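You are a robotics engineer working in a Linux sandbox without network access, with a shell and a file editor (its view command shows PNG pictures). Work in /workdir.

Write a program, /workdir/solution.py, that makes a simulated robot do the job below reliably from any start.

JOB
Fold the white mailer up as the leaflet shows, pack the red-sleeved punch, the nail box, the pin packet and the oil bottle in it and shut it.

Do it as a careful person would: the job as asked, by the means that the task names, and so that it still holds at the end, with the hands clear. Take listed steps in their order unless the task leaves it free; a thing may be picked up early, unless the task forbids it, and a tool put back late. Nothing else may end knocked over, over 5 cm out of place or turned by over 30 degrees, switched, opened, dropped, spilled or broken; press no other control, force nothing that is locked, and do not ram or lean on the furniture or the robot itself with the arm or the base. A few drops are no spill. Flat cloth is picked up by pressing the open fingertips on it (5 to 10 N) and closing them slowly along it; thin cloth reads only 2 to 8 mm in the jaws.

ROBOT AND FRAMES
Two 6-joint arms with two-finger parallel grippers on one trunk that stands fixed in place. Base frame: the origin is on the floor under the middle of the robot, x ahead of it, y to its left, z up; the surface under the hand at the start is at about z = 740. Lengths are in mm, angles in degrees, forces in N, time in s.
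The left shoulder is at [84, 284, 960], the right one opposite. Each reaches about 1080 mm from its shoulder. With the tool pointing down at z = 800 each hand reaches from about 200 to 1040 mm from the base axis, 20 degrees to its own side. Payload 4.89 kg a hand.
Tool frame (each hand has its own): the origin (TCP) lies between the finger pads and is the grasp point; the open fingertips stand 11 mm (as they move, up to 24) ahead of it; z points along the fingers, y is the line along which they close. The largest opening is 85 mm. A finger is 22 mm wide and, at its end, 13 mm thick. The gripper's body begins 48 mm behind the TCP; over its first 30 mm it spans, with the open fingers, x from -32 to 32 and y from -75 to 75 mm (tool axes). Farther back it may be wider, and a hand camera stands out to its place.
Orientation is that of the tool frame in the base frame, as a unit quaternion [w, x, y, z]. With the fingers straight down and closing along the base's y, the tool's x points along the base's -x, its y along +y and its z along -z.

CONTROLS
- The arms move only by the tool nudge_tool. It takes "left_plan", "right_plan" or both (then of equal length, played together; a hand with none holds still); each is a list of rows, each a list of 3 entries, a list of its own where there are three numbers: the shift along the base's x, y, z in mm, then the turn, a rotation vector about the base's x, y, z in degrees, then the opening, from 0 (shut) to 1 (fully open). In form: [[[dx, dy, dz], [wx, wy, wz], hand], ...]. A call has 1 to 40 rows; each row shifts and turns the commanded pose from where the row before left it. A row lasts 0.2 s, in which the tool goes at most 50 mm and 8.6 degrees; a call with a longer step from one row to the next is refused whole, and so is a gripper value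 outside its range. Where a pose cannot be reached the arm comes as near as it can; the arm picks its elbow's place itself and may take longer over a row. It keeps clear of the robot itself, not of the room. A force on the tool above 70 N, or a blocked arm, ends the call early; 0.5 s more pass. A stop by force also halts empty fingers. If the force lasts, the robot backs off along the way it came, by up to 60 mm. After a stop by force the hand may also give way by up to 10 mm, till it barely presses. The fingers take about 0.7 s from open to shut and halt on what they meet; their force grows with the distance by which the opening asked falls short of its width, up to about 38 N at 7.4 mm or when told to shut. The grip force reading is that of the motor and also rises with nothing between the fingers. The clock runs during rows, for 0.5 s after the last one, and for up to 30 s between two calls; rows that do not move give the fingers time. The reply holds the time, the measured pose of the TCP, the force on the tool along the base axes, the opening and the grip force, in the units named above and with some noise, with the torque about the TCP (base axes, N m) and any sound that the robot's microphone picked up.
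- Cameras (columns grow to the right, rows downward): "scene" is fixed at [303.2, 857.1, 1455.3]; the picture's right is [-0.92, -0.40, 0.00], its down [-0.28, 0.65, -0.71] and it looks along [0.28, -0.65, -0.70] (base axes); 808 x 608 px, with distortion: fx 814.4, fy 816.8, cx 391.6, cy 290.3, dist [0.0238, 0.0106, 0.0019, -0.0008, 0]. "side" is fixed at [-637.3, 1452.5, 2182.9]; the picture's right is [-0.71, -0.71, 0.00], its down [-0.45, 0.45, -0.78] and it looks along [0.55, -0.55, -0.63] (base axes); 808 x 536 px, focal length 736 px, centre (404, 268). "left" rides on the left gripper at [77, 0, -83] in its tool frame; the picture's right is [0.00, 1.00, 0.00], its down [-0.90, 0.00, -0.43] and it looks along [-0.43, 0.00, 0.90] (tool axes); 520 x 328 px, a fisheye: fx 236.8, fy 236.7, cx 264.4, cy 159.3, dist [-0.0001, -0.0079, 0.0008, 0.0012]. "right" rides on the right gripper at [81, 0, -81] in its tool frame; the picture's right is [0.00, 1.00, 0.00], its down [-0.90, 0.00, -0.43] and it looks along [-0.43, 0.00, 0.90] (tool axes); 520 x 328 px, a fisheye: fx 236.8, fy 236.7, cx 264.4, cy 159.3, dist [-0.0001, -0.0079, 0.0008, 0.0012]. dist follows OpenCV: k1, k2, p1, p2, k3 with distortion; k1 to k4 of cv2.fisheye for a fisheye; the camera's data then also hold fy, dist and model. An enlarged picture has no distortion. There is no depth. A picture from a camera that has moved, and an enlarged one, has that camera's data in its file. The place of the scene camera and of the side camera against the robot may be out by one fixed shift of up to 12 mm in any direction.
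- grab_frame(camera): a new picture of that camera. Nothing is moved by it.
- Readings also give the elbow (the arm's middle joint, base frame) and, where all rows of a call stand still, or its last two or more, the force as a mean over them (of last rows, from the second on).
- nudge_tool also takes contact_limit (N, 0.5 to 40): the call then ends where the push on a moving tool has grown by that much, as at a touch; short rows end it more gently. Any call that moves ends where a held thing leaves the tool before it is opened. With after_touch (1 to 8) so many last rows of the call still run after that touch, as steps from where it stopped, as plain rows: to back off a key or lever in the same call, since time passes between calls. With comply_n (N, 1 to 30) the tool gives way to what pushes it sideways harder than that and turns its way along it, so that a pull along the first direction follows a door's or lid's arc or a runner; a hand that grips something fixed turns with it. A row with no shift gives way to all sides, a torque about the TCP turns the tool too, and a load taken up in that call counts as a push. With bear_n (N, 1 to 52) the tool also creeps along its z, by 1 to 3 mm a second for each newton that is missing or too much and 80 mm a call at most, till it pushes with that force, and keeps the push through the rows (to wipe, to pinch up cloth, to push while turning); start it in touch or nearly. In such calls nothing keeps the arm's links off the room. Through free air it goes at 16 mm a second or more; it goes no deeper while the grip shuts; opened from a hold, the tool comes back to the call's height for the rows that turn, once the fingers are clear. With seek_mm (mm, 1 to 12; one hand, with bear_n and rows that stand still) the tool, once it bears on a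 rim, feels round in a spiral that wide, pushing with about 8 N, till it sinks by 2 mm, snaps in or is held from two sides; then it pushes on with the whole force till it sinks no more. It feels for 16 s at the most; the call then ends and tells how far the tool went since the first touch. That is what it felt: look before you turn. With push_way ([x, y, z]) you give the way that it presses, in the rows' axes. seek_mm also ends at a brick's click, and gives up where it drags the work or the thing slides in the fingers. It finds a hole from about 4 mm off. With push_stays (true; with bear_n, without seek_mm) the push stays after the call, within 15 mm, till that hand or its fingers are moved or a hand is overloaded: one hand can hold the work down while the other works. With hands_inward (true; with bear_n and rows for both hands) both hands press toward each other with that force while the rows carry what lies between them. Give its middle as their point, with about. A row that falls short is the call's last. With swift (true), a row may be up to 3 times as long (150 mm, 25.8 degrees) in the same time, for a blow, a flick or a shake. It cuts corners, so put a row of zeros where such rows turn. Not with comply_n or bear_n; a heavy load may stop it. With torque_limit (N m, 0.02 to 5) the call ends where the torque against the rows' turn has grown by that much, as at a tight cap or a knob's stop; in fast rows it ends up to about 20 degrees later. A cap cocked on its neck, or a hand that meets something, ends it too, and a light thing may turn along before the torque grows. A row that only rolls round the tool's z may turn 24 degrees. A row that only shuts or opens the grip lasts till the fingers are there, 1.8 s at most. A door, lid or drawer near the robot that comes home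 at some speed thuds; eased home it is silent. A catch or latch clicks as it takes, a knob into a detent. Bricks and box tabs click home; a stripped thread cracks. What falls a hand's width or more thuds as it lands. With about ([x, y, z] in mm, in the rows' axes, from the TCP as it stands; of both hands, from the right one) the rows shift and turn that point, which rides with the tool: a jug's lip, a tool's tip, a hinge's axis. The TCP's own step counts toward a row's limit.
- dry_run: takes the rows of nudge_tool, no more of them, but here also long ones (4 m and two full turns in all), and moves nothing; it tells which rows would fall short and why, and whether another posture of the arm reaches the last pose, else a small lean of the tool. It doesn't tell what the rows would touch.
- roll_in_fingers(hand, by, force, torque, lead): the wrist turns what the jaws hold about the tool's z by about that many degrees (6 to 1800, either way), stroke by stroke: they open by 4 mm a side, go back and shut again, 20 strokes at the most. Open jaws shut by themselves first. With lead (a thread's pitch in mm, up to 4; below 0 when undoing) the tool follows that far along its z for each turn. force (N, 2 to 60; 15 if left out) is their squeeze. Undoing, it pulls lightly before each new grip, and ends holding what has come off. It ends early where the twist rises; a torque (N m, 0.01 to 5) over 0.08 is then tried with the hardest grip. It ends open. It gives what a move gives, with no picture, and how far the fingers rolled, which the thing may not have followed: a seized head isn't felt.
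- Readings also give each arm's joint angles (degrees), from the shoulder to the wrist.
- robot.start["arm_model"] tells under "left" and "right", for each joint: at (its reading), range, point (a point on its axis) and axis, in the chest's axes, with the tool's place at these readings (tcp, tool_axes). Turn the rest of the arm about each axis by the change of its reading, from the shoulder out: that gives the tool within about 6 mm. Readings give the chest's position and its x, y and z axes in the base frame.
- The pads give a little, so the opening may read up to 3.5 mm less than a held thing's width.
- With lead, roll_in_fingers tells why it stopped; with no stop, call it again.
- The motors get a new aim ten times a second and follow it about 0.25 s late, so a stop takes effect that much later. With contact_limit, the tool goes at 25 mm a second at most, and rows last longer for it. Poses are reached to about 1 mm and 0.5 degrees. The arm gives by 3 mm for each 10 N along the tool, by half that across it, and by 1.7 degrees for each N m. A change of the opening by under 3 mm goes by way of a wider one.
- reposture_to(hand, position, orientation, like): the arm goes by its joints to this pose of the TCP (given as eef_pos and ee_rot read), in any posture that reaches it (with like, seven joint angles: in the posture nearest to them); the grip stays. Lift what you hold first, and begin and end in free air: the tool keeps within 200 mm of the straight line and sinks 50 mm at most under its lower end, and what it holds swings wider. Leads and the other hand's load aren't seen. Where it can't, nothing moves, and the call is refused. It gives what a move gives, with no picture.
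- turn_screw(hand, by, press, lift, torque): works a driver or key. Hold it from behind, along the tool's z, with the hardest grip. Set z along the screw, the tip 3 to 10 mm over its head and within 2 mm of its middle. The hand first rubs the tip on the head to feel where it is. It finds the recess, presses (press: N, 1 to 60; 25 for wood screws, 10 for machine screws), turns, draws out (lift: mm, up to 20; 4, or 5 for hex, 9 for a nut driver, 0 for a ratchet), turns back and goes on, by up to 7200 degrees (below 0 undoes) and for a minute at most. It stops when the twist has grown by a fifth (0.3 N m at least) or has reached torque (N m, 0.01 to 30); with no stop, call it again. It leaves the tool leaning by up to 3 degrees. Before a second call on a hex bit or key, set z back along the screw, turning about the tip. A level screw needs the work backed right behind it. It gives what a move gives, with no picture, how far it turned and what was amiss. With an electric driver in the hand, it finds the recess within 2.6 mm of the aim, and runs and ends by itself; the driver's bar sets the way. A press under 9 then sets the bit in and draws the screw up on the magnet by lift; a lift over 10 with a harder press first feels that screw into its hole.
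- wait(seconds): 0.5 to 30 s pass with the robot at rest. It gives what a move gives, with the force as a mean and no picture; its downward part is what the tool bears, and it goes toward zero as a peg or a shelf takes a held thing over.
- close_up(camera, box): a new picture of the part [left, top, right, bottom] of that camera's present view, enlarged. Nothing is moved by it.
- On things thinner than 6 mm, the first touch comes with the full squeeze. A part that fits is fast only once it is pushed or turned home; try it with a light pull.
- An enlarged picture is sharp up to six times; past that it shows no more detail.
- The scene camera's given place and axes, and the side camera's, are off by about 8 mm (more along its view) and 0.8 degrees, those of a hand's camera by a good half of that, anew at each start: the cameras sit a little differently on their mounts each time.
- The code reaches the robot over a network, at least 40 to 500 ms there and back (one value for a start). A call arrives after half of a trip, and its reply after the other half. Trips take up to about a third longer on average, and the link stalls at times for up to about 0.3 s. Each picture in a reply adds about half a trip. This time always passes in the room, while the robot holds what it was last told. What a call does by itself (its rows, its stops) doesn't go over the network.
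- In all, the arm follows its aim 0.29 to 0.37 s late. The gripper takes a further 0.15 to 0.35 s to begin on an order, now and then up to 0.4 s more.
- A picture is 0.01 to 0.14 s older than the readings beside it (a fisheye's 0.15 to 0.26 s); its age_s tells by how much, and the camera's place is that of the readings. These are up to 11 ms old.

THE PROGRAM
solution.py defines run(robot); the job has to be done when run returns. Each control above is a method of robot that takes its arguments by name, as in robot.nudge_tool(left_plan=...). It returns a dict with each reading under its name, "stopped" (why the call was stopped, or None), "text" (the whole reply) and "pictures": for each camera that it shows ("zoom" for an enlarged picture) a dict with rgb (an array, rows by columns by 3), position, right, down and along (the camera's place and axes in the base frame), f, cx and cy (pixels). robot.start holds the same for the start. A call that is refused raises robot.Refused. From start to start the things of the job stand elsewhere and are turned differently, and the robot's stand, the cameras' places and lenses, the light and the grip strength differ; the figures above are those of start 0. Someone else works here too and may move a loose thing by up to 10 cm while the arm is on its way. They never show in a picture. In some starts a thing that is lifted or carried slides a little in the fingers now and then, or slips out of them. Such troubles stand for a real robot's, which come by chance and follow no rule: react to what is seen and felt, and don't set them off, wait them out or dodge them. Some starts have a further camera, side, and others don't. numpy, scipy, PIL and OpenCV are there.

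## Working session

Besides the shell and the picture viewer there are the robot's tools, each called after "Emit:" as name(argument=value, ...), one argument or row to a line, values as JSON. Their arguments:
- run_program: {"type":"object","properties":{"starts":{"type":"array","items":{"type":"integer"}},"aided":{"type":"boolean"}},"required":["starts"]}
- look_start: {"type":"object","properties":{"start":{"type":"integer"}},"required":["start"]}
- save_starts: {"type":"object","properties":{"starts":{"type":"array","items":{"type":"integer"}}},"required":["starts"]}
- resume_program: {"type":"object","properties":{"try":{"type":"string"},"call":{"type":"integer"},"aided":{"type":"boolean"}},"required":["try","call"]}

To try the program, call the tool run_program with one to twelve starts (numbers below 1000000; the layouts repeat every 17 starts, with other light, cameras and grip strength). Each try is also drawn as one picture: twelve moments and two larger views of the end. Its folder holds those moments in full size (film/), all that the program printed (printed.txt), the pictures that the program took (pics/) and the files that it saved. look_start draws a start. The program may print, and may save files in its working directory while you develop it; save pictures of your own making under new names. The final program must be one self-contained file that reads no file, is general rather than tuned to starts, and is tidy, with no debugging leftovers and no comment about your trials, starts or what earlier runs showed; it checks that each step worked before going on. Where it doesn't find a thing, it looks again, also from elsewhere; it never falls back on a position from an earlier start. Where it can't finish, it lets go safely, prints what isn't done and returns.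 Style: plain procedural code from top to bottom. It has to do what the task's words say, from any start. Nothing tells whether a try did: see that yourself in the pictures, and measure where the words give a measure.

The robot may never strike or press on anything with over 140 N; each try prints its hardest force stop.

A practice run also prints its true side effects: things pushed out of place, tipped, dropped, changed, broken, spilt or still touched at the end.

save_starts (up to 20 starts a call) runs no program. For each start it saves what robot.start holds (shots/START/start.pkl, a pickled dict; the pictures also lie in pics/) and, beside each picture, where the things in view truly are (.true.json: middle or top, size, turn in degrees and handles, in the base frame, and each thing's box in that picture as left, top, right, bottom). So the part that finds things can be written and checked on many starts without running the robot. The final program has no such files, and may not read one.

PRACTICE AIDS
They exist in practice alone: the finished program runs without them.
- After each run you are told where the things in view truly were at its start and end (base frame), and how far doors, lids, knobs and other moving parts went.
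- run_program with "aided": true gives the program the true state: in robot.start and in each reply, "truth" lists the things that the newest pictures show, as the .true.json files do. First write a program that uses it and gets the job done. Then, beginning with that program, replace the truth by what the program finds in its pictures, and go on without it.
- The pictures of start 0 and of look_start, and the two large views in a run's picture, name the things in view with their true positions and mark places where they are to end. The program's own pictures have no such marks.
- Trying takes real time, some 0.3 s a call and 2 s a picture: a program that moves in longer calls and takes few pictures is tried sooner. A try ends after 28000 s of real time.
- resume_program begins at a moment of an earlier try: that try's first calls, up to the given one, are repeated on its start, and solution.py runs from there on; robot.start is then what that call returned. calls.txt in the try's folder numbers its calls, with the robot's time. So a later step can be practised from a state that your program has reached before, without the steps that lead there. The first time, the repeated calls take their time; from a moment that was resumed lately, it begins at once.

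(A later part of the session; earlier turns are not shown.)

```bash
cd /workdir && cat src/e_fold.py
```

```text
# ---------------------------------------------------------------- folding the tray
# Card springs back, so each crease is bent well past its place and held there for a while.

def named(part):
    return ('right ' if now.side > 0 else 'left ') + part


def angle_of(name):
    return now.box.folds.get(name, 0)


def on_wall(angle, radius, face=-CARD / 2):
    """How far out from its crease and how high a point on a wall's outer face is."""
    return radius * cos(angle) - face * sin(angle), CARD / 2 + radius * sin(angle) + face * cos(angle)


def at_slots(height, opening=26, rows=1, u=101, front_up=0):
    """The fingertips' lower corners over the two slots of one side, at this height."""
    axes = turn((1, 0, 0), -front_up) @ leaning(45, (-1, 0, 0), (1, 0, 0))
    return at((u, 0, height), axes, opening, x=-11, rows=rows)


def pinch_slots(hand):
    """Let the fingertips' corners drop into the two slots of one side and grip the card between them."""
    move({hand: over(hand, at_slots(24, 48, u=103), 160)})
    press_at(hand, at_slots(7, 48, u=103), 5)
    bear(hand, 5, [shifted(hand, -6 * now.side * now.axes[:, 0], 4), shifted(hand, 0, 4), stay(8, 26), stay(4)])
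    check_hold(hand, 33, 41, 'the slots')


def under_front(angle):
    axes, (out, z) = leaning(35, (0, -1, 0)), on_wall(angle, 60)
    overlap = axes[:, 2] if angle < 55 else vec(0, cos(angle), -sin(angle))
    return at(vec(85, -59 - out, z) + 10 * overlap, axes, x=-11)


def under_lid(angle, away=0):
    point = vec(72, 59 + 195 * cos(angle) + 8 * sin(angle), 195 * sin(angle) - 14 * cos(angle))
    return at(point + (away, 0, 0), leaning(48, flat(22), UP), x=11)


def start_walls():
    """Lift the blank, put the other hand's fingers under a wall, lay the blank down and raise that wall."""
    holder, folder = work_on(1)
    axes = leaning(35, (0, -1, 0))
    pinch_slots(holder)
    if angle_of('front') < 15:
        move({holder: [at_slots(8, rows=4), at_slots(45, rows=8)]})
        move({folder: over(folder, at((85, -150, 25), axes, x=-11), 160) + [under_front(24)]})
        move({holder: [at_slots(28, rows=3, front_up=3), at_slots(11, rows=4, front_up=5.5),
                       at_slots(3, rows=4, front_up=1), stay(1)]})
        bear(holder, 15)
        move({folder: [under_front(a) for a in range(28, 73, 4)] + [stay(2)]
              + [under_front(a) for a in range(64, 23, -8)]
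              + [at((85, -135, 35), axes, x=-11), at((100, -130, 110), leaning(15, (0, -1, 0)), x=-11)]})
        now.box.folds['front'] = 31
    if angle_of('back') < 15:
        move({holder: [at_slots(8, rows=4), at_slots(55, rows=9)]})
        move({folder: [at((230, -100, 130), UPRIGHT, x=-11), at((200, 235, 130), leaning(48, flat(22), UP), x=11),
                       under_lid(10, 60), under_lid(10)]})
        move({holder: [at_slots(14, rows=6, front_up=-3), at_slots(3, rows=3), stay(1)]})
        bear(holder, 15)
        move({folder: [under_lid(a) for a in range(14, 83, 4)] + [stay(3)] + [under_lid(a) for a in range(70, 25, -6)]
              + [under_lid(25, 70), under_lid(25, 110), at((260, 130, 170), leaning(20, flat(22), UP))]})
        now.box.folds['back'] = 31
    let_go(holder, 48, 60)


def stand_back_wall(folder):
    """Raise the back wall by the lid, then bend it on by pressing on the wall itself."""
    def on_lid(angle, radius, lean=0):
        out, z = on_wall(angle, radius)
        return at((70, 59 + out, z), leaning(lean, flat(22), (-1, 0, 0)), y=-8)

    def on_back(angle, radius, u=-30):
        out, z = on_wall(angle, radius)
        return at((u, 59 + out, z), leaning(25, (0, 1, 0), (-1, 0, 0)), y=8)

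    low = min(25, angle_of('back') - 5)
    move({folder: over(folder, under_lid(low, 110), 200) + [under_lid(low, 70), under_lid(low)]
          + [under_lid(a) for a in range(25, 91, 5)]
          + [on_lid(a, 195, 1.2 * max(0, 130 - a)) for a in range(95, 136, 5)]})
    move({folder: [on_back(133, 190, 60), on_back(131, 60), on_back(140, 50), on_back(147, 50), stay(30),
                   on_back(131, 60), on_back(125, 190, 60)] + [on_lid(a, 200) for a in range(120, 89, -10)]
          + [on_lid(70, 220), on_lid(80, 290), at((70, 90, 315), pointing((-1, 0, 0)))]}, step=25)
    now.box.folds['back'] = 85


def stand_front_wall(folder):
    """Bend the front wall over the floor with the side of the shut fingers."""
    def on_front(angle):
        out, z = on_wall(angle, 60 if angle < 90 else 48)
        return at((-70, -59 - out, z - 12 * (angle < 90)), UPRIGHT, x=-11)

    move({folder: [at((0, -140, 300), UPRIGHT, x=-11), at((-70, -140, 20), UPRIGHT, x=-11)]
          + [on_front(a) for a in range(25, 151, 5)] + [stay(34)] + [on_front(a) for a in range(143, 59, -10)]
          + [at((0, -100, 150), UPRIGHT, x=-11)]})
    now.box.folds['front'] = 84


def stand_walls():
    """Hold the blank down by its left panel and bend the back and the front wall until they stay up."""
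    holder, folder = work_on(1)
    axes = leaning(12, (-1, 0, 0))
    move({holder: over(holder, at((-205, 0, 24), axes, FULL, x=11), 190)})
    press_at(holder, at((-205, 0, 7), axes, FULL, x=11), 30)
    if angle_of('back') < 70:
        stand_back_wall(folder)
    if angle_of('front') < 70:
        stand_front_wall(folder)
    let_go(holder, FULL)


def at_front_wall(z, opening=0, out=0, rows=1):
    """The fingers astride the front wall, which leans out by this angle."""
    lean = turn((1, 0, 0), out)
    return at(vec(-50, -59, 0) + lean @ (0, 0, z), lean @ leaning(8, (-1, 0, 0)), opening, x=11, rows=rows)


def hold_front_wall(hand, out):
    """Grip the front wall, leaning out by this angle, and press the tray on the table."""
    move({hand: over(hand, at_front_wall(80, 40, 4), 160)})
    feel_along(hand, [at_front_wall(45, 40, 4)])
    move({hand: [at_front_wall(30, 40, 4), at_front_wall(10, 14, out, 4), at_front_wall(7, 0, out, 4), stay(1)]})
    bear(hand, 20)
    check_hold(hand, 1.5, 6, 'the front wall')


def fold_ears(side):
    """Sweep the two ears of one side round with the shut fingers."""
    def behind_front_ear(angle, z=24):
        radius, corner = 45 if angle <= 90 else 38, 11 * np.clip((90 - angle) / 10, -1, 1) + 8 * (80 < angle < 100)
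        return at(vec(117.8, -59 - corner, z) + radius * flat(angle) + 1.5 * flat(angle - 90), UPRIGHT)

    def behind_back_ear(angle):
        radius, corner = 46 if angle <= 90 else 38, 11 * np.clip((90 - angle) / 10, -1, 1) + 8 * (80 < angle < 100)
        facing = min(angle + 15, 90)
        point = vec(104.8, 61.5, 24) + radius * flat(-angle) + 1.5 * flat(90 - angle)
        return at(point + 13 * flat(90 - facing) - corner * flat(-facing), leaning(30 - facing / 9, flat(-facing)))

    holder, folder = work_on(side)
    hold_front_wall(holder, 0)
    move({folder: over(folder, behind_front_ear(-20, 90), 160) + [behind_front_ear(a) for a in range(-20, 141, 10)]
          + [behind_front_ear(148), stay(25)] + [behind_front_ear(a) for a in range(140, 59, -20)]
          + [behind_front_ear(50, 110)]})
    now.box.folds[named('front ear')] = 72
    outward = leaning(30, (1, 0, 0))
    move({folder: [at((215, 0, 110), leaning(20, (1, 0, 0))), at((215, 95, 60), outward), at((155, 95, 24), outward)]
          + [behind_back_ear(a) for a in range(0, 151, 10)] + [stay(25)]
          + [behind_back_ear(a) for a in range(140, 59, -20)]
          + [at((175, 15, 40), leaning(20, (0, -1, 0))), at((200, 0, 130), UPRIGHT)]})
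    now.box.folds[named('back ear')] = 72
    let_go(holder, 30)


def raise_side(side):
    """Tip the tray up, put the fingers under the side panel, set the tray down and bend the outer wall up.

    The front wall is held leaning out: that lifts its ear, which would else jam against the rising wall.
    """
    def under(u, z, lean=55, rows=1):
        return at((u, -15, z), leaning(lean, (1, 0, 0), (-1, 0, 1)), x=11, rows=rows)

    def on_arc(angle):
        out, z = on_wall(angle, np.interp(angle, (48, 68), (105, 78)))
        return under(108.3 + out, z, np.interp(angle, (60, 90), (55, 40)))

    holder, folder = work_on(side)
    hold_front_wall(holder, 10)
    place, axes, _ = now.aim[holder]
    place = place + 5 * UP
    move({holder: [(place + 24 * UP, turn(now.axes[:, 1], -7 * side) @ axes, None, 5)],
          folder: over(folder, under(255, 50), 130) + [under(255, 22, rows=3)]})
    move({folder: [under(210, 22, rows=2)]})
    move({holder: [(place, axes, None, 6), stay(1)]})
    bear(holder, 20)
    move({folder: [on_arc(a) for a in range(15, 91, 3)]
          + [stay(8), under(160, 75, 40), under(240, 85, 30), at((245, -15, 110), pointing((-1, -1, 0)))]})
    move({holder: [at_front_wall(7, 0, -1, 5), stay(1)]})
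    now.box.folds.update({named('outer'): 40, named('front ear'): 86, named('back ear'): 80})
    let_go(holder, 34)


def hold_left_wall(hand):
    """Grip the finished double wall on the left and press the tray on the table."""
    def at_wall(v, z, opening=0, rows=1):
        return at((-105, v, z), leaning(10, (0, -1, 0)), opening, rows=rows)

    move({hand: over(hand, at_wall(-15, 85, 34), 160)})
    feel_along(hand, [at_wall(-8, 50, 34)])
    move({hand: [at_wall(0, 20, 34, 2), at_wall(0, 20, rows=4), stay(2)]})
    check_hold(hand, 7, 13, 'the left wall')
    bear(hand, 20)


def hold_back_ear(hand):
    """Grip the far side's back ear and tip it down until the back wall is almost upright.

    If that wall leans out, its ear props up the double wall's top; if it leans in, its own edge does.
    """
    def at_ear(u, v, z, opening=0, tipped=0, rows=1):
        tip = turn((1, 0, 0), tipped)
        return at(vec(u, 59, 0) + tip @ (0, v - 59, z), tip @ leaning(5, (0, -1, 0)), opening, rows=rows)

    move({hand: over(hand, at_ear(-111, 15, 90, 32), 160)})
    feel_along(hand, [at_ear(-111, 30, 34, 32)])
    move({hand: [at_ear(-105.5, 30, 32, rows=6), stay(3)]})
    check_hold(hand, 1.5, 6, 'the back ear')
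    move({hand: [at_ear(-105.5, 30, 32, 0, 86 - angle_of('back'), 5)]})
    bear(hand, 8)


def roll_side(side):
    """Roll the inner wall over the ears, squeeze it against the outer wall and press its tabs home.

    The hand leans far out, so that a fingertip and not the finger's side meets the panel. That finger
    bends the wall's top just above its crease while the other one keeps the outer wall up.
    """
    def pushing(u, z, opening, lean, rows=1):
        return at((u, 0, z), leaning(lean, (1, 0, 0), (0, -1, 0)), opening, y=-opening / 2, rows=rows)

    def astride(inner, outer, z, rows=1):
        return at(((inner + outer) / 2, 0, z), UPRIGHT, outer - inner, rows=rows)

    def swung(angle):
        return astride(100 - 47 * sin(angle), 113, 62 - 47 * cos(angle))

    holder, folder = work_on(side)
    (hold_left_wall if side > 0 else hold_back_ear)(holder)
    move({folder: over(folder, pushing(270, 50, 38, 35), 200)
          + [pushing(258, 25, 38, 40, 2), pushing(208, 41, 38, 50, 4), pushing(183, 50, 38, 50, 3)]})
    move({folder: [pushing(122, 48, 38, 50, 12), pushing(113, 50, 38, 25, 6), astride(103, 141, 67, 5), stay(1)]})
    bear(folder, 25)
    if measured(folder)[0][2] < astride(103, 141, 54)[0][2]:
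        raise Trouble('the finger slipped off the inner wall')
    move({folder: [astride(101, 139, 65, 2), pushing(148, 42, 55, 25, 4), pushing(111, 46, 55, 25, 6),
                   astride(57, 113, 42, 6)]})
    move({folder: [swung(a) for a in range(65, 24, -5)] + [astride(82, 112, 17), stay(2)]})
    now.clicks = 0
    now.box.folds.update({named(part): 89 for part in ('outer', 'top', 'inner', 'front ear', 'back ear')}, back=87)
    move({folder: [astride(90, 110, 20.5, 4), astride(96, 110, 22.5, 4), astride(100, 110, 24, 4),
                   astride(105, 105, 24, 5), stay(2)]})
    check_width(folder, 7, 13, 'the double wall')
    move({folder: [astride(105, 105, 16, 3), stay(1)]})
    above, on = (at((103, 0, z), leaning(10, (0, -1, 0)), rows=3) for z in (85, 71))
    move({folder: [astride(98, 112, 20, 5), astride(90, 120, 85, 2), above, on, stay(1)]})
    for newtons in (10, 20, 30):
        bear(folder, newtons)
    if now.clicks < 2:
        bear(folder, 38)
    move({folder: [above]})
    let_go(holder, 14)


def carry_tray(place):
    """Take the tray by its front wall to another place, just clear of the table."""
    holder, other = work_on(1)
    park(other)
    hold_front_wall(holder, 5)
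    move({holder: [at_front_wall(19, 0, 8, 3)]})
    set_frame(place, -90)
    move({holder: [at_front_wall(19, 0, 8, 3), at_front_wall(7, 0, 5, 3), stay(1)]}, step=15, swing=3)
    let_go(holder, 34)
```

```bash
cd /workdir && cat src/f_pack.py
```

```text
# ---------------------------------------------------------------- picking and packing

# Where each thing is set down in the tray, as (u, v).
SPOTS = {'punch': (0, -24), 'nail box': (-32, 21), 'pin packet': (26, 26), 'oil bottle': (42, 21)}


def grip_point(name, thing):
    """Where the fingertips go: on the punch at the inner end of its sleeve, on the others at the middle."""
    x, y, _ = thing.centre + 17 * (name == 'punch') * thing.way
    return vec(x, y, TABLE + (13 if name == 'punch' else 8))


def grip_axes(hand, name, lean, field):
    """Of the two ways round to grip a thing, the one that is freer and easier for the arm."""
    thing = now.things[name]
    poses = [tip_at(grip_point(name, thing), leaning(lean, s * thing.way), thing.size[1] + 24) for s in (1, -1)]
    costs = [pose_cost(hand, field, *pose[:3]) + abs(posture(hand, *pose[:2])[1]) / 100 for pose in poses]
    return poses[np.argmin(costs)][1]


def pick(hand, name, lean):
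    """Look at a thing from just above it and grip it. Tells whether its way points to the camera's side."""
    for _ in range(4):
        before = now.things[name]
        axes = grip_axes(hand, name, lean, obstacles(without=name))
        hover = tip_at(grip_point(name, before) + 130 * UP, pointing(axes[:, 0]), FULL)
        move({hand: over(hand, hover, 320) + [stay(3)]})
        thing = now.things[name] = spot_thing(name, [snap(hand)], before.centre) or find_thing(name, [])
        if np.linalg.norm(thing.centre - before.centre) < 20 and abs(thing.way @ before.way) > cos(15):
            break
    else:
        raise Trouble(f'the {name} was not seen clearly')
    forward = np.sign(thing.way @ axes[:, 0])
    point, axes, across = grip_point(name, thing), leaning(lean, forward * thing.way), thing.size[1]
    move({hand: [tip_at(point + (thing.size[2] + 12) * UP, axes, across + 24, 3)]})
    feel_along(hand, [tip_at(point, axes, across + 24)], 8)
    move({hand: [tip_at(point, axes, across - 2, 3), stay(3, 0), stay(1)]})
    check_hold(hand, across - 7, across + 4, f'the {name}')
    return forward


def carry_thing(hand, name, goal):
    """Carry what is held to a pose, at that pose's height and by the freest of a few ways."""
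    (start, _, _), (end, axes, _, _), field = now.aim[hand], goal, obstacles(without=name)
    lift = [shifted(hand, 15 * UP, 2), (vec(*start[:2], end[2]), None, 0, 2)]
    ways = [lift + [(vec(x, y, end[2]), turned, 0, 1), (end, axes, 0, 1)]
            for x in (start[0], end[0], 480, 560) for y in (start[1], end[1]) for turned in (None, axes)]

    def cost(way):
        poses = interpolate(hand, way, 35, 8)
        return path_cost(pose_cost(hand, field, *map(np.array, zip(*poses)))) + len(poses) / 20

    move({hand: min(ways, key=cost)}, step=35)


def set_down(hand, goal, opening, slide=None):
    """Lower what is held until it touches, slide it along if so asked, and open the fingers there."""
    touched = move({hand: [goal[:2] + (0, 1)]}, contact_limit=6)
    if slide is not None:
        move({hand: [shifted(hand, 2 * touched * UP)]})
        move({hand: [shifted(hand, slide)]}, contact_limit=6)
    now.held.clear()
    move({hand: [shifted(hand, UP), stay(4, opening), shifted(hand, 30 * UP, 3)]})


def shift_thing(name, centre, way):
    """Pick a thing up and lay it down elsewhere on the table."""
    pick('left', name, 0)
    thing, field = now.things[name], obstacles(without=name)
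    point, across = vec(*centre[:2], TABLE + 8), thing.size[1]
    axes = min((pointing(way), pointing(-way)), key=lambda axes: abs(posture('left', point, axes)[1])
               + 100 * pose_cost('left', field, *tip_at(point, axes, across + 24)[:3]))
    carry_thing('left', name, tip_at(point + 40 * UP, axes, across))
    move({'left': [tip_at(point + 12 * UP, axes, across)[:2] + (0, 2)]})
    set_down('left', tip_at(point, axes, across), across + 16)
    thing.centre, thing.way = vec(*centre[:2], thing.centre[2]), way


def in_tray(name, forward, z, du=0):
    """The pose that holds a thing at this height over its place in the tray."""
    work_on(1)
    axes = pointing((1, 0, 0)) if name == 'punch' else leaning(18, (0, -1, 0))
    off_middle = -10 * forward * (name in ('punch', 'oil bottle')) * unit(axes[:, 0] * (1, 1, 0))
    return at(vec(*SPOTS[name], z) + (du, 0, 0) + off_middle, axes, now.things[name].size[1])[:2] + (0, 1)


def put_in(hand, name, forward):
    """Lower a thing into the tray. The pin packet is slid along to make room for the bottle."""
    slide = -32 * now.axes[:, 0] if name == 'pin packet' else None
    move({hand: [in_tray(name, forward, 100, 250 if hand == 'right' else -250), in_tray(name, forward, 100)]}, step=35)
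    set_down(hand, in_tray(name, forward, 18 if name == 'punch' else 12.5), now.things[name].size[1] + 7, slide)
    if name == 'punch':
        move({hand: [at((-10 * forward, v, z), leaning(lean, (0, -1, 0), (1, 0, 0)), rows=rows) for v, z, lean, rows in
                     ((-24, 60, 0, 1), (-15, 60, 12, 3), (22, 55, 25, 2), (22, 18, 25, 3), (-4, 17, 12, 8),
                      (-4, 17, 12, 2), (5, 18, 15, 2), (0, 130, 15, 2))]})
    else:
        move({hand: [shifted(hand, 90 * UP, 2)]})
    move({hand: [at((190 if hand == 'right' else -190, -40, 180), now.axes.T @ now.aim[hand][1], 40)]})


def is_in_tray(name, views):
    """Whether the thing's colour, for the white bottle that of its nozzle, shows between the tray's walls."""
    points = grid(np.arange(-98, 99, 2), np.arange(-56, 57, 2), [15]) @ now.axes.T + now.origin
    colour, least = ('green', 5) if name == 'oil bottle' else (THINGS[name][0], 80)
    return max(lookup(getattr(view, colour), project(view, points)).sum() for view in views) >= least


def fetch(name):
    hand = 'right' if name == 'punch' else 'left'
    forward = pick(hand, name, 0 if name == 'punch' else 18)
    carry_thing(hand, name, in_tray(name, forward, 100, 250 if hand == 'right' else -250))
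    put_in(hand, name, forward)


def pack(name):
    """Fetch a thing until it is seen in the tray."""
    for _ in range(9):
        attempt(fetch, name)
        if is_in_tray(name, look_at_mailer()):
            del now.things[name]
            return
    raise Trouble(f'the {name} could not be packed')
```

```bash
cd /workdir && cat src/d_look.py src/g_shut.py src/i_run.py
```

```text
# ---------------------------------------------------------------- looking
# A station is the place of the TCP and the roll of the upright tool.

STATIONS = ({'left': (500, 200, 1120, 0), 'right': (500, -200, 1120, 0)},
            {'left': (450, 480, 1100, 0), 'right': (680, -150, 1100, 0)},
            {'left': (640, 300, 1130, 0), 'right': (470, -420, 1100, 0)})


def go_to(stations):
    move({hand: over(hand, (within_reach(hand, vec(*place), rolled(roll)), rolled(roll), FULL, 1), 300) + [stay(3)]
          for hand, (*place, roll) in stations.items()})


def snap(hand):
    return prepare(hand, now.robot.grab_frame(camera=hand)['pictures'][hand])


def look(stations):
    """Take these hands to their stations and return a view from each."""
    attempt(go_to, stations)
    return [snap(hand) for hand in stations]


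def beside_mailer(roll=0):
    x, y, _ = now.origin + (45 * now.axes[:, 1] if angle_of('back') < 15 else 0) - (40 * cos(roll), 0, 0)
    return {'left': (x, y + 190, 1045, -roll), 'right': (x, y - 190, 1045, roll)}


def find_blank(views=None):
    """Find the flat blank in these views, or else in new ones."""
    for stations in STATIONS[:1] + STATIONS:
        views = views or look(stations)
        now.box = SimpleNamespace(origin=vec(640, 0, TABLE), axes=np.eye(3), folds={})
        search_mailer(views[1:], now.box, 300, 180, 15)
        search_mailer(views, now.box, 18, 6, 6)
        if fit_mailer(views, now.box, {}, rise=6)[0] > 0.7:
            set_frame(now.box.origin, heading(now.box.axes[:, 0]))
            return views
        views = None
    raise Trouble('the mailer was not found')


def calibrate(hands=HANDS):
    """Learn how the hand cameras sit on their mounts from the flat blank, seen with the tools rolled three ways."""
    box = now.box
    for least in (0.95, 0.92, 0.88, 0.84, 0.8):
        x, y, _ = now.origin + 45 * now.axes[:, 1]
        views = [view for roll, z in ((-80, 1060), (80, 1060), (0, 1130))
                 for view in look({hand: (x, y + (140 if hand == 'left' else -140), z, roll) for hand in hands})]
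        box.origin, box.axes = now.origin, now.axes
        search_mailer(views[-2:], box, 120, 24, 12)
        search_mailer(views[-2:], box, 12, 4, 4)
        for rise, loose in ((0.5, dict.fromkeys(('back', 'lid', 'tuck'), 1)), (4, dict.fromkeys(CREASES, 4))):
            share, _ = fit_mailer(views, box, loose, rise, learn=True)
            now.origin, now.axes = box.origin, box.axes
            if share > least:
                now.calibrated = True
                return views
    raise Trouble('the blank was not seen clearly')


def look_at_mailer(worked=()):
    """Fit the mailer's model to new pictures. The creases just worked on may stand at any angle."""
    box, views, expected = now.box, [], {name: angle_of(name) for name in worked}
    box.origin, box.axes = now.origin, now.axes
    for roll, reach, swing, step, least in ((0, 12, 4, 4, 0.77), (70, 42, 12, 6, 0.66), (0, 135, 36, 9, 0.6),
                                            (70, 135, 36, 9, 0.55)):
        views = (views if roll else []) + look(beside_mailer(roll))
        search_mailer(views, box, reach, swing, step)
        search_folds(views, box, expected)
        share, unsure = fit_mailer(views, box, {name: 8 if name in worked else 2 for name in CREASES})
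        if share > least and unsure < 1.5:
            set_frame(box.origin, heading(box.axes[:, 0]))
            return views
    raise Trouble('the mailer was not seen clearly')


def find_leaflet(views):
    """Find the leaflet in the first of these views, or else in new ones of the left hand. None if it is not seen."""
    leaflet = views and spot_leaflet(views[0])
    for stations in STATIONS:
        leaflet = leaflet or spot_leaflet(*look({'left': stations['left']}))
    return leaflet


def find_thing(name, views):
    """Find a thing in these views, or else in more of them."""
    for stations in STATIONS + STATIONS[:1]:
        thing = spot_thing(name, views)
        if thing:
            return thing
        views = views + look(stations)
    raise Trouble(f'the {name} was not found')


# ---------------------------------------------------------------- shutting the lid
# Here the lid's lean is counted from the upright toward the front wall.

def lid_way(lean):
    return vec(0, -sin(lean), cos(lean))


def on_lid(lean, reach):
    return vec(0, 61, 62.5) + reach * lid_way(lean)


def on_tuck(lean, bent, reach, u, face=0):
    return on_lid(lean, 115) + reach * lid_way(lean + bent) + face * lid_way(lean + bent + 90) + (u, 0, 0)


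def fold_wings():
    """Grip both wings from above, turn them in and lower the lid until they are between the side walls."""
    def at_wing(side, lean, bent, opening=0, away=0, rows=1):
        work_on(side)
        outward = vec(cos(bent), 0, 0) + sin(bent) * lid_way(lean + 90)
        axes = pointing(outward, -lid_way(lean) * cos(12) - outward * sin(12))
        return at(on_lid(lean, 76) + (96.8, 0, 0) + 26 * outward - away * axes[:, 2], axes, opening, rows=rows)

    def both(*poses):
        move({hand: [at_wing(side, *pose) for pose in poses] for hand, side in zip(HANDS, (-1, 1))})

    lean = angle_of('back') + angle_of('lid') - 88
    bent = {side: angle_of(name) for side, name in ((-1, 'left wing'), (1, 'right wing'))}
    sides = dict(zip(HANDS, (-1, 1)))
    move({hand: over(hand, at_wing(side, lean, bent[side], 36, 60), 240)
          + [at_wing(side, lean, bent[side], 36, rows=3), at_wing(side, lean, bent[side], rows=4), stay(2)]
          for hand, side in sides.items()})
    for hand in HANDS:
        check_hold(hand, 1.5, 6, 'its wing')
    both(*[(0, a) for a in range(6, 97, 6) if a > min(bent.values())])
    both(*[(a, 95 if a < 40 else 92) for a in range(4, 57, 4)], (56, 92, 0, 0, 10))
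    now.held.clear()
    both((56, 90, 24, 0, 3), (50, 90, 24, 70, 3), (20, 60, 24, 110))
    now.box.folds.update({'lid': 34, 'left wing': 86, 'right wing': 86})
    for hand, side in sides.items():
        work_on(side)
        move({hand: [at((210, -50, 250), UPRIGHT, 24)]})


def back_up(hand):
    """Stand the open fingers behind the back wall, so that the light box cannot slide away."""
    z = unit((0.3, -0.72, -1))
    axes = pointing(np.cross(np.cross(z, (0, -1, 0)), z), z)
    move({hand: [at((-270, -20, 200), UPRIGHT, 76)]
          + [at(point, axes, 76, x=11, rows=rows) for point, rows in
             (((-240, 110, 120), 1), ((15, 100, 80), 1), ((15, 80, 42), 3), ((15, 62.5, 42), 4))] + [stay(1)]})


def crease_tuck(hand, lean):
    """Grip the tuck from the side and bend it in."""
    def at_tuck(lean, bent, opening=0, away=0, rows=1):
        way = lid_way(lean + bent)
        axes = pointing(way, vec(-cos(22), 0, 0) + sin(22) * way)
        return at(on_tuck(lean, bent, 46, 74) - away * axes[:, 2], axes, opening, rows=rows)

    aside = leaning(50, (1, 0.7, 0), (0, -1, 0))
    move({hand: [at((230, 20, 230), aside, 76), at_tuck(lean, 0, 76, 60), at_tuck(lean, 0, 76, rows=3),
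                 at_tuck(lean, 0, rows=7), stay(2)]})
    check_hold(hand, 1.5, 6, 'the tuck')
    move({hand: [at_tuck(35 + a / 10, a) for a in range(5, 71, 5)]
          + [at_tuck(43.5, 85, rows=4), at_tuck(44.7, 97, rows=4), stay(3), at_tuck(38, 50, rows=8)]})
    now.held.clear()
    move({hand: [at_tuck(38, 50, 24, rows=3), at_tuck(38, 50, 24, 60, 2), at((200, -50, 220), aside, 46)]})
    now.box.folds['tuck'] = 50


def shut_lid():
    """Crease the tuck, steer it behind the front wall with one finger and press the lid down."""
    def finger(point, lean=20, opening=46, which=1, rows=1):
        axes = leaning(lean, (0, -1, 0), (1, 0, 0))
        return at(point, axes, opening, y=which * opening / 2 * np.sign(-axes[1, 1]), rows=rows)

    def behind_tuck(bent, above=0, rows=1):
        return finger(on_tuck(33 + 0.22 * (bent - 45), bent, 38, 35, -1.5) + above * UP, rows=rows)

    fence, folder = work_on(-1)
    back_up(fence)
    if angle_of('tuck') < 30:
        crease_tuck(folder, angle_of('lid') + angle_of('back') - 86.5)
    move({folder: [finger((150, -70, 195)), behind_tuck(45, 25), behind_tuck(45, rows=3)]
          + [behind_tuck(a) for a in range(50, 116, 5)]
          + [stay(1), finger((35, -47, 82), rows=6), finger((35, -49, 70), rows=5), stay(1)]})
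    resync(fence)
    move({folder: [finger((35, -6, 85), 0, 72, -1, 6), stay(1)],
          fence: [shifted(fence, now.axes @ (0, 25, 10), 3), shifted(fence, now.axes @ (100, 40, 100), 3)]})
    move({folder: [finger((35, -6, 66), 0, 72, -1, 8), stay(1)]})
    bear(folder, 12, [stay(15)])
    move({folder: [shifted(folder, 15 * UP, 5), shifted(folder, 100 * UP, 2)],
          fence: [at((-220, 20, 200), UPRIGHT, 76)]})
    now.box.folds.update(back=91, lid=87, tuck=92)


# ---------------------------------------------------------------- the job
# A step comes with its arguments and the least angles at which it must leave its creases.

FIRST_FOLDS = (
    (start_walls, (), {'front': 15, 'back': 15}),
    (stand_walls, (), {'front': 70, 'back': 70}),
    (fold_ears, (1,), {'right front ear': 45, 'right back ear': 45}),
    (fold_ears, (-1,), {'left front ear': 45, 'left back ear': 45}),
    (raise_side, (-1,), {'left outer': 32, 'left top': -20, 'back': 60}))
LAST_FOLDS = (
    (raise_side, (1,), {'right outer': 32, 'right top': -20, 'back': 60}),
    (roll_side, (-1,), {'left outer': 80, 'left top': 20, 'left inner': 60, 'back': 60}),
    (roll_side, (1,), {'right outer': 80, 'right top': 20, 'right inner': 60}))
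SHUTTING = (
    (fold_wings, (), {'lid': 22, 'left wing': 70, 'right wing': 70}),
    (shut_lid, (), {'lid': 70, 'tuck': 70}))


def work_through(steps):
    """Do each step and look at what it did; try again where it fell short."""
    for step, arguments, least in steps:
        for _ in range(8):
            attempt(step, *arguments)
            look_at_mailer(least)
            short = [name for name, angle in least.items() if angle_of(name) < angle]
            if not short:
                break
        else:
            raise Trouble(f'not folded far enough: {", ".join(short)}')


def take_to(place, carry):
    """Carry the mailer until it is seen at its place."""
    for _ in range(8):
        if np.linalg.norm(now.origin[:2] - place) < 15 and abs(wrap(heading(now.axes[:, 0]) + 90)) < 5:
            return
        attempt(carry, place)
        look_at_mailer()
    raise Trouble('the mailer could not be brought to its place')


def survey():
    """Measure the blank, find the things and map the table."""
    views = calibrate() + look(STATIONS[0]) + look(STATIONS[1])
    now.things = {name: find_thing(name, views) for name in THINGS}
    map_table(views)


def free_blank(views):
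    """Slide the blank out from anything that it lies against, so that it can be lifted."""
    for least in (25, 15, 10, 10):
        unpinch_blank(views, least - 5)
        views = None
        if not attempt(survey):
            continue
        if distance_from((now.fixed > 0) & (now.fixed < LEVELS[-1]))[cells(pose_mailer(now.box)[0])].min() > least:
            return
        attempt(slide_blank_off)
    raise Trouble('the blank was not seen to lie free')


def make_room():
    """Choose where to fold the first side, where the last and where to pack, and clear these places."""
    first = choose_place(FIRST_FOLDS, {}, vec(570, -20))
    trials = [rehearse(FIRST_FOLDS, first, {})]
    second = choose_place(LAST_FOLDS, trials[0].box.folds, first)
    trials.append(rehearse(((carry_tray, (second,), {}),) + LAST_FOLDS, first, trials[0].box.folds))
    packing = tuple((put_in, (HANDS[name == 'punch'], name, 1), {}) for name in THINGS) + SHUTTING
    third = choose_place(packing, trials[1].box.folds, vec(590, min(second[1], 30)))
    trials.append(rehearse(((carry_tray, (third,), {}),) + packing, second, trials[1].box.folds))
    trials[2].box.folds = trials[1].box.folds
    trials[2].box.origin = vec(*third, TABLE)
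    clear_the_way(trials)
    return first, second, third


def run(robot):
    vars(now).update(robot=robot, reply=robot.start, held={}, clicks=0, rehearsal=None, wood={}, calibrated=False,
                     mount={hand: np.zeros(6) for hand in HANDS}, side=1, things={}, leaflet_home=None)
    now.aim = {hand: (*measured(hand), min(FULL, width(hand))) for hand in HANDS}
    undone = ['folding the mailer', *(f'packing the {name}' for name in THINGS), 'shutting the lid']
    try:
        free_blank([prepare(hand, robot.start['pictures'][hand]) for hand in HANDS])
        first, second, third = make_room()
        look_at_mailer()
        take_to(first, bring_blank)
        work_through(FIRST_FOLDS)
        take_to(second, carry_tray)
        work_through(LAST_FOLDS)
        undone.pop(0)
        take_to(third, carry_tray)
        for name in THINGS:
            pack(name)
            undone.pop(0)
        work_through(SHUTTING)
        if now.leaflet_home:
            undone = ['putting the leaflet back']
            put_leaflet_back()
        print('The mailer is folded, packed and shut.')
    except Trouble as trouble:
        withdraw()
        print(f'Stopped because {trouble}. Not done: {", ".join(undone)}.')
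```

```bash
cd /workdir && cat src/h_plan.py
```

```text
# ---------------------------------------------------------------- room on the table

# The table is mapped as heights on a grid of square cells.
CELL = 5
CELLS = grid(np.arange(100, 1200, CELL), np.arange(-850, 950, CELL), [TABLE]).reshape(220, -1, 3)
LEVELS = np.array([8, 24, 42, 60, *range(80, 301, 20), 900], np.float32)


def cells(points):
    index = np.rint((points[..., :2] - CELLS[0, 0, :2]) / CELL).astype(np.int32)
    return np.clip(index[..., 0], 0, CELLS.shape[0] - 1), np.clip(index[..., 1], 0, CELLS.shape[1] - 1)


def distance_from(mask):
    return cv2.distanceTransform((mask == 0).astype(np.uint8), cv2.DIST_L2, 5).clip(0, 400) * CELL


def raised(heights, points, height):
    """A height map with a block of this height standing over the points."""
    block = np.zeros_like(heights)
    cv2.fillConvexPoly(block, cv2.convexHull(np.stack(cells(points)[::-1], -1)), float(height))
    return np.maximum(heights, block)


def footprint(name, thing):
    """Points over a thing's footprint; the punch's takes in its shaft and its rest."""
    length, across, ahead = (176, 54, 27) if name == 'punch' else (*thing.size[:2], 0)
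    if name == 'oil bottle':
        length, ahead = 72, 10
    local = grid(np.linspace(-length / 2, length / 2, 5) + ahead, (-across / 2, across / 2))
    return thing.centre + local @ np.stack([thing.way, np.cross(UP, thing.way)])


def with_things(heights, without=None):
    for name, thing in now.things.items():
        if name != without:
            heights = raised(heights, footprint(name, thing), thing.size[2] + 6 * (name == 'punch'))
    return heights


def with_mailer(heights, box):
    points, _, owners, _ = pose_mailer(box)
    for name in PANELS:
        heights = raised(heights, points[owners == name], max(CARD, points[owners == name, 2].max() - TABLE))
    return heights


def map_table(views):
    """Whatever is not wood, mailer or thing is an obstacle; white ones rise backward like the leaflet.

    Behind the table stands a wall.
    """
    def count(masks):
        return sum(lookup(mask, project(view, CELLS)).astype(int) for view, mask in zip(views, masks))

    def solid(mask, size):
        return cv2.morphologyEx(mask.astype(np.uint8), cv2.MORPH_OPEN, np.ones((size, size), np.uint8)) > 0

    def largest(mask):
        _, labels, stats, _ = cv2.connectedComponentsWithStats(mask.astype(np.uint8))
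        return labels == 1 + np.argmax([*stats[1:, cv2.CC_STAT_AREA], 0])

    wood, shown = count([view.wood for view in views]), count([view.lit for view in views])
    white, empty = count([view.card for view in views]) > 0.55 * shown, np.zeros(wood.shape, np.float32)
    bare, blank = wood > 0.55 * shown, with_mailer(empty, now.box) > 0
    now.inland = distance_from(raised(empty, CELLS[largest(solid(bare | blank, 5)) & solid(bare, 3)], 1) == 0)
    known = distance_from(with_mailer(with_things(empty), now.box)) < 12
    taken = solid(np.maximum.accumulate(now.inland > 15, 0) & (wood == 0) & ~known, 3)
    depth = np.cumsum(taken, 0)
    depth -= np.maximum.accumulate(depth * ~taken, 0)
    least = np.where(distance_from(white) < 25, 20, 85)
    now.fixed = (np.clip(1.5 * CELL * depth, least, 280) * taken).astype(np.float32)
    now.fixed[np.flatnonzero(now.inland.any(1))[-1] + 1:] = LEVELS[-1]


def field_of(heights):
    """For each level, how far each cell is from what stands that high."""
    return np.stack([distance_from(heights > low) for low in [0, *LEVELS[:-1]]], -1)


def obstacles(without=None):
    return field_of(with_mailer(with_things(now.fixed, without), now.box))


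def gap(field, points):
    """How far these points are from the nearest obstacle."""
    return np.hypot(field[cells(points)], np.maximum(points[..., 2:].astype(np.float32) - TABLE - LEVELS, 0)).min(-1)


def hand_balls(hand, place, axes, opening):
    """The middles and radii of balls that cover the hand and the wrist, and the arm's strain."""
    opening = np.asarray(opening, float)
    half, reach = opening / 2, finger_reach(opening)
    finger = (half + 5, reach - 10, 11), (half + 16, reach - 50, 16), (56, -72, 23)
    parts = [(0, s * y, z, r) for s in (1, -1) for y, z, r in finger]
    parts += [(0, 0, -75, 34), (0, 0, -140, 45), (78, 0, -88, 28)]
    local = np.stack([np.stack(np.broadcast_arrays(*part, opening), -1) for part in parts], -2)
    strain, _, wrist = posture(hand, place, axes)
    middles = place[..., None, :] + local[..., :3] @ np.swapaxes(axes, -1, -2)
    return np.concatenate([middles, wrist], -2), np.array([part[3] for part in parts] + [58] * 3), strain


def pose_cost(hand, field, place, axes, opening, margin=20):
    """How far the hand comes within the margin of an obstacle, or the arm is past its easy range."""
    middles, radii, strain = hand_balls(hand, place, axes, opening)
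    return np.maximum((margin + radii - gap(field, middles)).max(-1), strain)


def path_cost(costs):
    return costs.max(-1) + 3 * costs.mean(-1)


def rehearse(steps, place, folds):
    """The poses of each hand and the mailer's points in these steps at this place. Nothing moves."""
    kept = dict(now.aim), now.box, now.origin, now.axes
    set_frame(place, -90)
    now.box = SimpleNamespace(origin=now.origin, axes=now.axes, folds=dict(folds))
    now.rehearsal, points = {hand: [] for hand in HANDS}, []
    go_to(beside_mailer())
    now.rehearsal = {hand: [] for hand in HANDS}
    for step, arguments, _ in steps:
        points.append(pose_mailer(now.box)[0][::3])
        step(*arguments)
        go_to(beside_mailer())
    hands = {hand: [np.array(part) for part in zip(*poses[::2])] for hand, poses in now.rehearsal.items()}
    result = SimpleNamespace(hands=hands, mailer=np.unique(np.vstack(points), axis=0), box=now.box)
    (now.aim, now.box, now.origin, now.axes), now.rehearsal = kept, None
    return result


def choose_place(steps, folds, wish):
    """The place nearest to the wished one at which these steps keep clear of what must not be moved."""
    trial = rehearse(steps, wish, folds)
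    field = field_of(raised(now.fixed, footprint('punch', now.things['punch']), 38))

    def cost(shift):
        floor = trial.box.origin + shift + grid((-60, 60), (-110, 110), [0])
        return (sum(path_cost(pose_cost(hand, field, place + shift, axes, opening, 25))
                    for hand, (place, axes, opening) in trial.hands.items())
                + path_cost(np.maximum(25 - gap(field, trial.mailer + shift), 0))
                + 3 * max(0, 15 - now.inland[cells(floor)].min()) + np.linalg.norm(shift * (2, 1, 0)) / 40)

    best = np.zeros(3)
    for step, count in ((30, 8), (10, 2)):
        best = min(best + step * grid(range(-2, 3), range(-count, count + 1), [0]), key=cost)
    return wish + best[:2]


def clear_the_way(trials):
    """Move aside each small thing that lies where the work will go on, or where it would be hard to pick up."""
    busy = np.zeros(now.fixed.shape, np.uint8)
    for trial in trials:
        balls = [hand_balls(hand, *poses)[:2] for hand, poses in trial.hands.items()] + [(trial.mailer, 8)]
        for middles, radii in balls:
            radii = np.broadcast_to(radii, middles.shape[:-1])
            low = middles[..., 2] - radii < TABLE + 36
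            for x, y, radius in zip(*cells(middles[low]), radii[low]):
                cv2.circle(busy, (int(y), int(x)), int(np.ceil(radius / CELL)), 1, -1)
    room = distance_from(busy)
    for name in sorted(list(THINGS)[1:], key=lambda name: -now.things[name].centre[1]):
        for _ in range(6):
            thing, here = now.things[name], obstacles(without=name)
            later = field_of(with_mailer(with_things(now.fixed, name), trials[-1].box))
            others = np.array([other.centre for other in now.things.values() if other is not thing])

            def cost(centres, way, spare):
                points = footprint(name, SimpleNamespace(centre=centres[:, None], way=way, size=thing.size))
                tips = centres * (1, 1, 0) + (TABLE + 8) * UP
                grips = [pose_cost('left', later, *tip_at(tips, leaning(18, s * way), thing.size[1] + 24)[:3], spare)
                         for s in (1, -1)]
                return np.maximum(spare - room[cells(points)].min(-1), 0) + np.minimum(*grips), points

            if cost(thing.centre[None], thing.way, 8)[0][0] < 1:
                break
            centres, options = grid(range(400, 820, 15), range(0, 720, 15), [thing.centre[2]]), []
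            for way in map(flat, range(0, 180, 30)):
                costs, points = cost(centres, way, 30)
                apart = np.linalg.norm(centres[:, None] - others, axis=-1).min(-1)
                costs += (np.maximum(25 - here[cells(points)][..., 0].min(-1), 0) + np.maximum(100 - apart, 0)
                          + 3 * np.maximum(25 - now.inland[cells(points)].min(-1), 0)
                          + np.linalg.norm(centres - thing.centre, axis=-1) / 100)
                options.append((costs.min(), centres[costs.argmin()], way))
            if attempt(shift_thing, name, *min(options, key=lambda option: option[0])[1:]):
                break
        else:
            raise Trouble(f'the {name} could not be moved aside')


def move_blank(routes, height):
    """Carry the blank at this height along the cheapest route, with the hand and the slots that suit it best.

    A route is an extra cost and the poses (x, y, yaw) that the blank passes through.
    """
    field, options, grips = field_of(with_things(now.fixed)), [], {}
    blank = pose_mailer(SimpleNamespace(origin=0.6 * height * UP, axes=np.eye(3), folds={}))[0][::8]
    for side in (1, -1):
        work_on(side)
        grip, axes, _, _ = at_slots(height)
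        grips[side] = now.axes.T @ (grip - now.origin), now.axes.T @ axes
    for extra, poses in routes:
        poses = np.array([(*now.origin[:2], heading(now.axes[:, 0])), *poses])
        path = np.vstack([np.linspace(a, b, int(np.linalg.norm((b - a) / (25, 25, 6))) + 2)
                          for a, b in zip(poses, poses[1:])])
        turns = spin(np.outer(np.radians(path[:, 2]), UP))
        origins = path * (1, 1, 0) + TABLE * UP
        gaps = gap(field, origins[:, None] + blank @ turns.swapaxes(1, 2))
        extra += path_cost(np.maximum(30 - gaps, 0).max(-1)) + len(path) / 10
        for hand in HANDS:
            for side, (grip, axes) in grips.items():
                costs = pose_cost(hand, field, origins + turns @ grip, turns @ axes, 36)
                options.append((extra + 2 * path_cost(costs), hand, side, path))
    _, hand, side, path = min(options, key=lambda option: option[0])
    park(HANDS[hand == 'left'])
    work_on(side)
    pinch_slots(hand)
    way = [at_slots(8, rows=4), at_slots(height, rows=height // 6)]
    for x, y, yaw in path:
        set_frame((x, y), yaw)
        way.append(at_slots(height))
    move({hand: way + [stay(2), at_slots(min(12, height), rows=6), at_slots(5, rows=2)]}, step=25, swing=6.5)
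    let_go(hand, 48, 60)


def slide_blank_off():
    """Draw the blank a short way along the table, to where it is freest."""
    move_blank([(0, [(*(now.origin + length * flat(way))[:2], heading(now.axes[:, 0]))])
                for way in range(0, 360, 15) for length in (55, 110)], 9)


def bring_blank(place):
    """Bring the blank to its place with the front wall toward the robot; if it lies far out, in two goes."""
    yaw = heading(now.axes[:, 0])
    turned = yaw + wrap(-90 - yaw)
    routes = [(0, [(*via, yaw), (*via, goal), (*place, goal)])
              for via in [now.origin[:2], place, *grid(range(420, 701, 70), range(-200, 151, 70))]
              for goal in (turned - 360, turned, turned + 360) if abs(goal - yaw) < 330]
    move_blank(routes + [(60, [(*via, yaw)]) for via in grid((560, 620), (-100, -30, 40))], 75)


# ---------------------------------------------------------------- a blank that is pinched in the leaflet's foot

def at_leaflet(leaflet, depth, opening=0, lift=0, rows=1):
    """The fingers astride the right edge of the leaflet's board. At a depth of 70 that edge meets the palm."""
    axes = pointing(-leaflet.slope, leaflet.left * cos(28) - leaflet.slope * sin(28))
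    return tip_at(leaflet.corner + 75 * leaflet.slope + depth * leaflet.left + lift * UP, axes, opening, rows)


def grip_leaflet(leaflet, depth):
    move({'right': over('right', at_leaflet(leaflet, -50, 64), 200)
          + [at_leaflet(leaflet, 25, 64, rows=3), at_leaflet(leaflet, depth, 40, rows=2), stay(4, 0), stay(1)]})
    check_width('right', 1.5, 6, 'the leaflet')


def release_leaflet():
    back = -130 * now.aim['right'][1][:, 2]
    move({'right': [stay(4, 30), shifted('right', back, 6), shifted('right', back + 100 * UP)]})


def pinched_length(leaflet):
    """How far from the corner the blank lies in the line of the leaflet's foot."""
    steps = np.arange(0, 300, CELL)
    blank = with_mailer(np.zeros(CELLS.shape[:2], np.float32), now.box) > 0
    return (steps * blank[cells(leaflet.corner + np.outer(steps, leaflet.left))]).max()


def strip_blank(leaflet):
    """Hold the leaflet by its edge, set a fingertip against the card's edge at its foot and ease them apart.

    The leaflet is hardly lifted, so that the blank stays flat; if the finger rides over the card, it is lifted more.
    """
    def at_foot(along, away=0):
        axes = leaning(18, 0.25 * leaflet.left - leaflet.back, -leaflet.back)
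        return tip_at(leaflet.corner + along * leaflet.left + 9.5 * UP + axes @ (11, 13, -away), axes, 0)

    length, depth = pinched_length(leaflet), 65
    move({'left': over('left', at_foot(length + 50, 150), 200),
          'right': over('right', at_leaflet(leaflet, -50, 64), 200)})
    try:
        grip_leaflet(leaflet, depth)
        for lift in (6, 13, 20):
            move({'right': [at_leaflet(leaflet, depth, 0, lift, 2)]})
            for along in length + depth + vec(-20, 10, 40):
                move({'left': [at_foot(along, 45)]})
                touched = move({'left': [at_foot(along)]}, contact_limit=4)
                if not touched or now.aim['left'][0][2] < at_foot(0, 3)[0][2]:
                    break
            move({'left': [shifted('left', 12 * leaflet.back, 8)]}, contact_limit=2)
            for _ in range(150):
                push = force('left') @ leaflet.left
                apart = measured('right')[0] - at_leaflet(leaflet, 70)[0] - measured('left')[0] + at_foot(0)[0]
                riding = force('left')[2] > 6 + max(push, 0) / 2
                if riding or apart @ leaflet.left > (0 if push < 3 else 35):
                    break
                step, share = np.clip((28 - push) / 4, -2, 6), 1 if push < 4 else 0.4
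                depth += (1 - share) * step
                move({'left': [shifted('left', -share * step * leaflet.left, 2)],
                      'right': [at_leaflet(leaflet, depth, 0, lift, 2), stay(1 if push < 12 else 10)]})
            clear = 10 * leaflet.left - 20 * leaflet.back + 5 * UP
            move({'left': [shifted('left', clear, 3), at_foot(depth - 30, 150)]})
            if not riding:
                break
        move({'right': [at_leaflet(leaflet, depth, rows=3)]})
    finally:
        release_leaflet()


def hold_blank_fast():
    """Steady the blank with the left hand until the right one, leaning to the right, has it by a pair of slots.

    That is the right pair, taken as the left pair of a frame beyond it, unless the wrist would then meet the wall.
    """
    side = -np.sign(now.axes[1, 0])
    beyond = side * now.axes[0, 0] < 0.5
    spot, axes = vec(*now.origin[:2], TABLE) - side * (55 if beyond else 205) * now.axes[:, 0], leaning(15, (-1, 1, 0))
    move({'left': over('left', tip_at(spot + 24 * UP, axes, 50), 200)})
    press_at('left', tip_at(spot + 4 * UP, axes, 50), 10)
    calibrate(('right',))
    set_frame(now.origin + 202 * beyond * side * now.axes[:, 0], heading(now.axes[:, 0]))
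    now.side = -side
    pinch_slots('right')
    bear('right', 25)
    let_go('left', FULL)


def push_leaflet_off():
    """Hold the blank and ease the leaflet to the left, one finger on its board's face and one round its edge."""
    def at_foot(away):
        axes = leaning(25, -turn(UP, 15) @ leaflet.back)
        return tip_at(leaflet.corner + 55 * leaflet.left + 30 * leaflet.slope - away * leaflet.back
                      + axes @ (11, -FULL / 2, 0), axes, FULL)

    hold_blank_fast()
    leaflet = find_leaflet([])
    if not leaflet:
        raise Trouble('the leaflet was not seen')
    points = pose_mailer(now.box)[0] - leaflet.corner
    goal = 55 + (points @ leaflet.left)[points @ leaflet.back > -5].max(initial=0)
    move({'left': over('left', at_foot(35), 200)})
    move({'left': [at_foot(-6)]}, contact_limit=2)
    for _ in range(200):
        push = -force('left') @ leaflet.left
        if (measured('left')[0] - at_foot(0)[0]) @ leaflet.left > goal and push < 8:
            break
        step = np.clip((28 - push) / 4, -2, 5)
        move({'left': [shifted('left', step * leaflet.left, 2), stay(1 if push < 12 else 10)]})
    clear = -15 * leaflet.left - 40 * leaflet.back
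    move({'left': [shifted('left', by, 3) for by in (-15 * leaflet.left, clear, clear + 120 * UP)]})
    let_go('right', 48, 60)


def unpinch_blank(views, least):
    """Find the blank, and part it from the leaflet if at least this length of it is pinched.

    The slots give a firm hold against a pull on a side panel, but not against one on the lid.
    """
    for least in (least, 5, 5, 5, 5, np.inf):
        leaflet = find_leaflet(find_blank(views))
        length, views = pinched_length(leaflet) if leaflet else 0, None
        if length and not now.leaflet_home:
            now.leaflet_home = leaflet
        if length < least:
            return
        if (leaflet.corner - now.origin) @ now.axes[:, 1] > 120:
            attempt(strip_blank, leaflet)
        else:
            attempt(push_leaflet_off)


def slide_leaflet(leaflet, goal):
    try:
        grip_leaflet(leaflet, 30)
        move({'right': [at_leaflet(leaflet, 30, 0, 4, 2), at_leaflet(goal, 30, 0, 4, 12), at_leaflet(goal, 30)]})
    finally:
        release_leaflet()


def put_leaflet_back():
    """Slide the leaflet until it is seen where it first stood."""
    home = now.leaflet_home
    for _ in range(4):
        leaflet = find_leaflet([])
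        if not leaflet:
            continue
        if np.linalg.norm(leaflet.corner - home.corner + (leaflet.left - home.left) * LEAFLET_WIDTH / 2) < 22:
            return
        attempt(slide_leaflet, leaflet, home)
    raise Trouble('the leaflet could not be put back')
```

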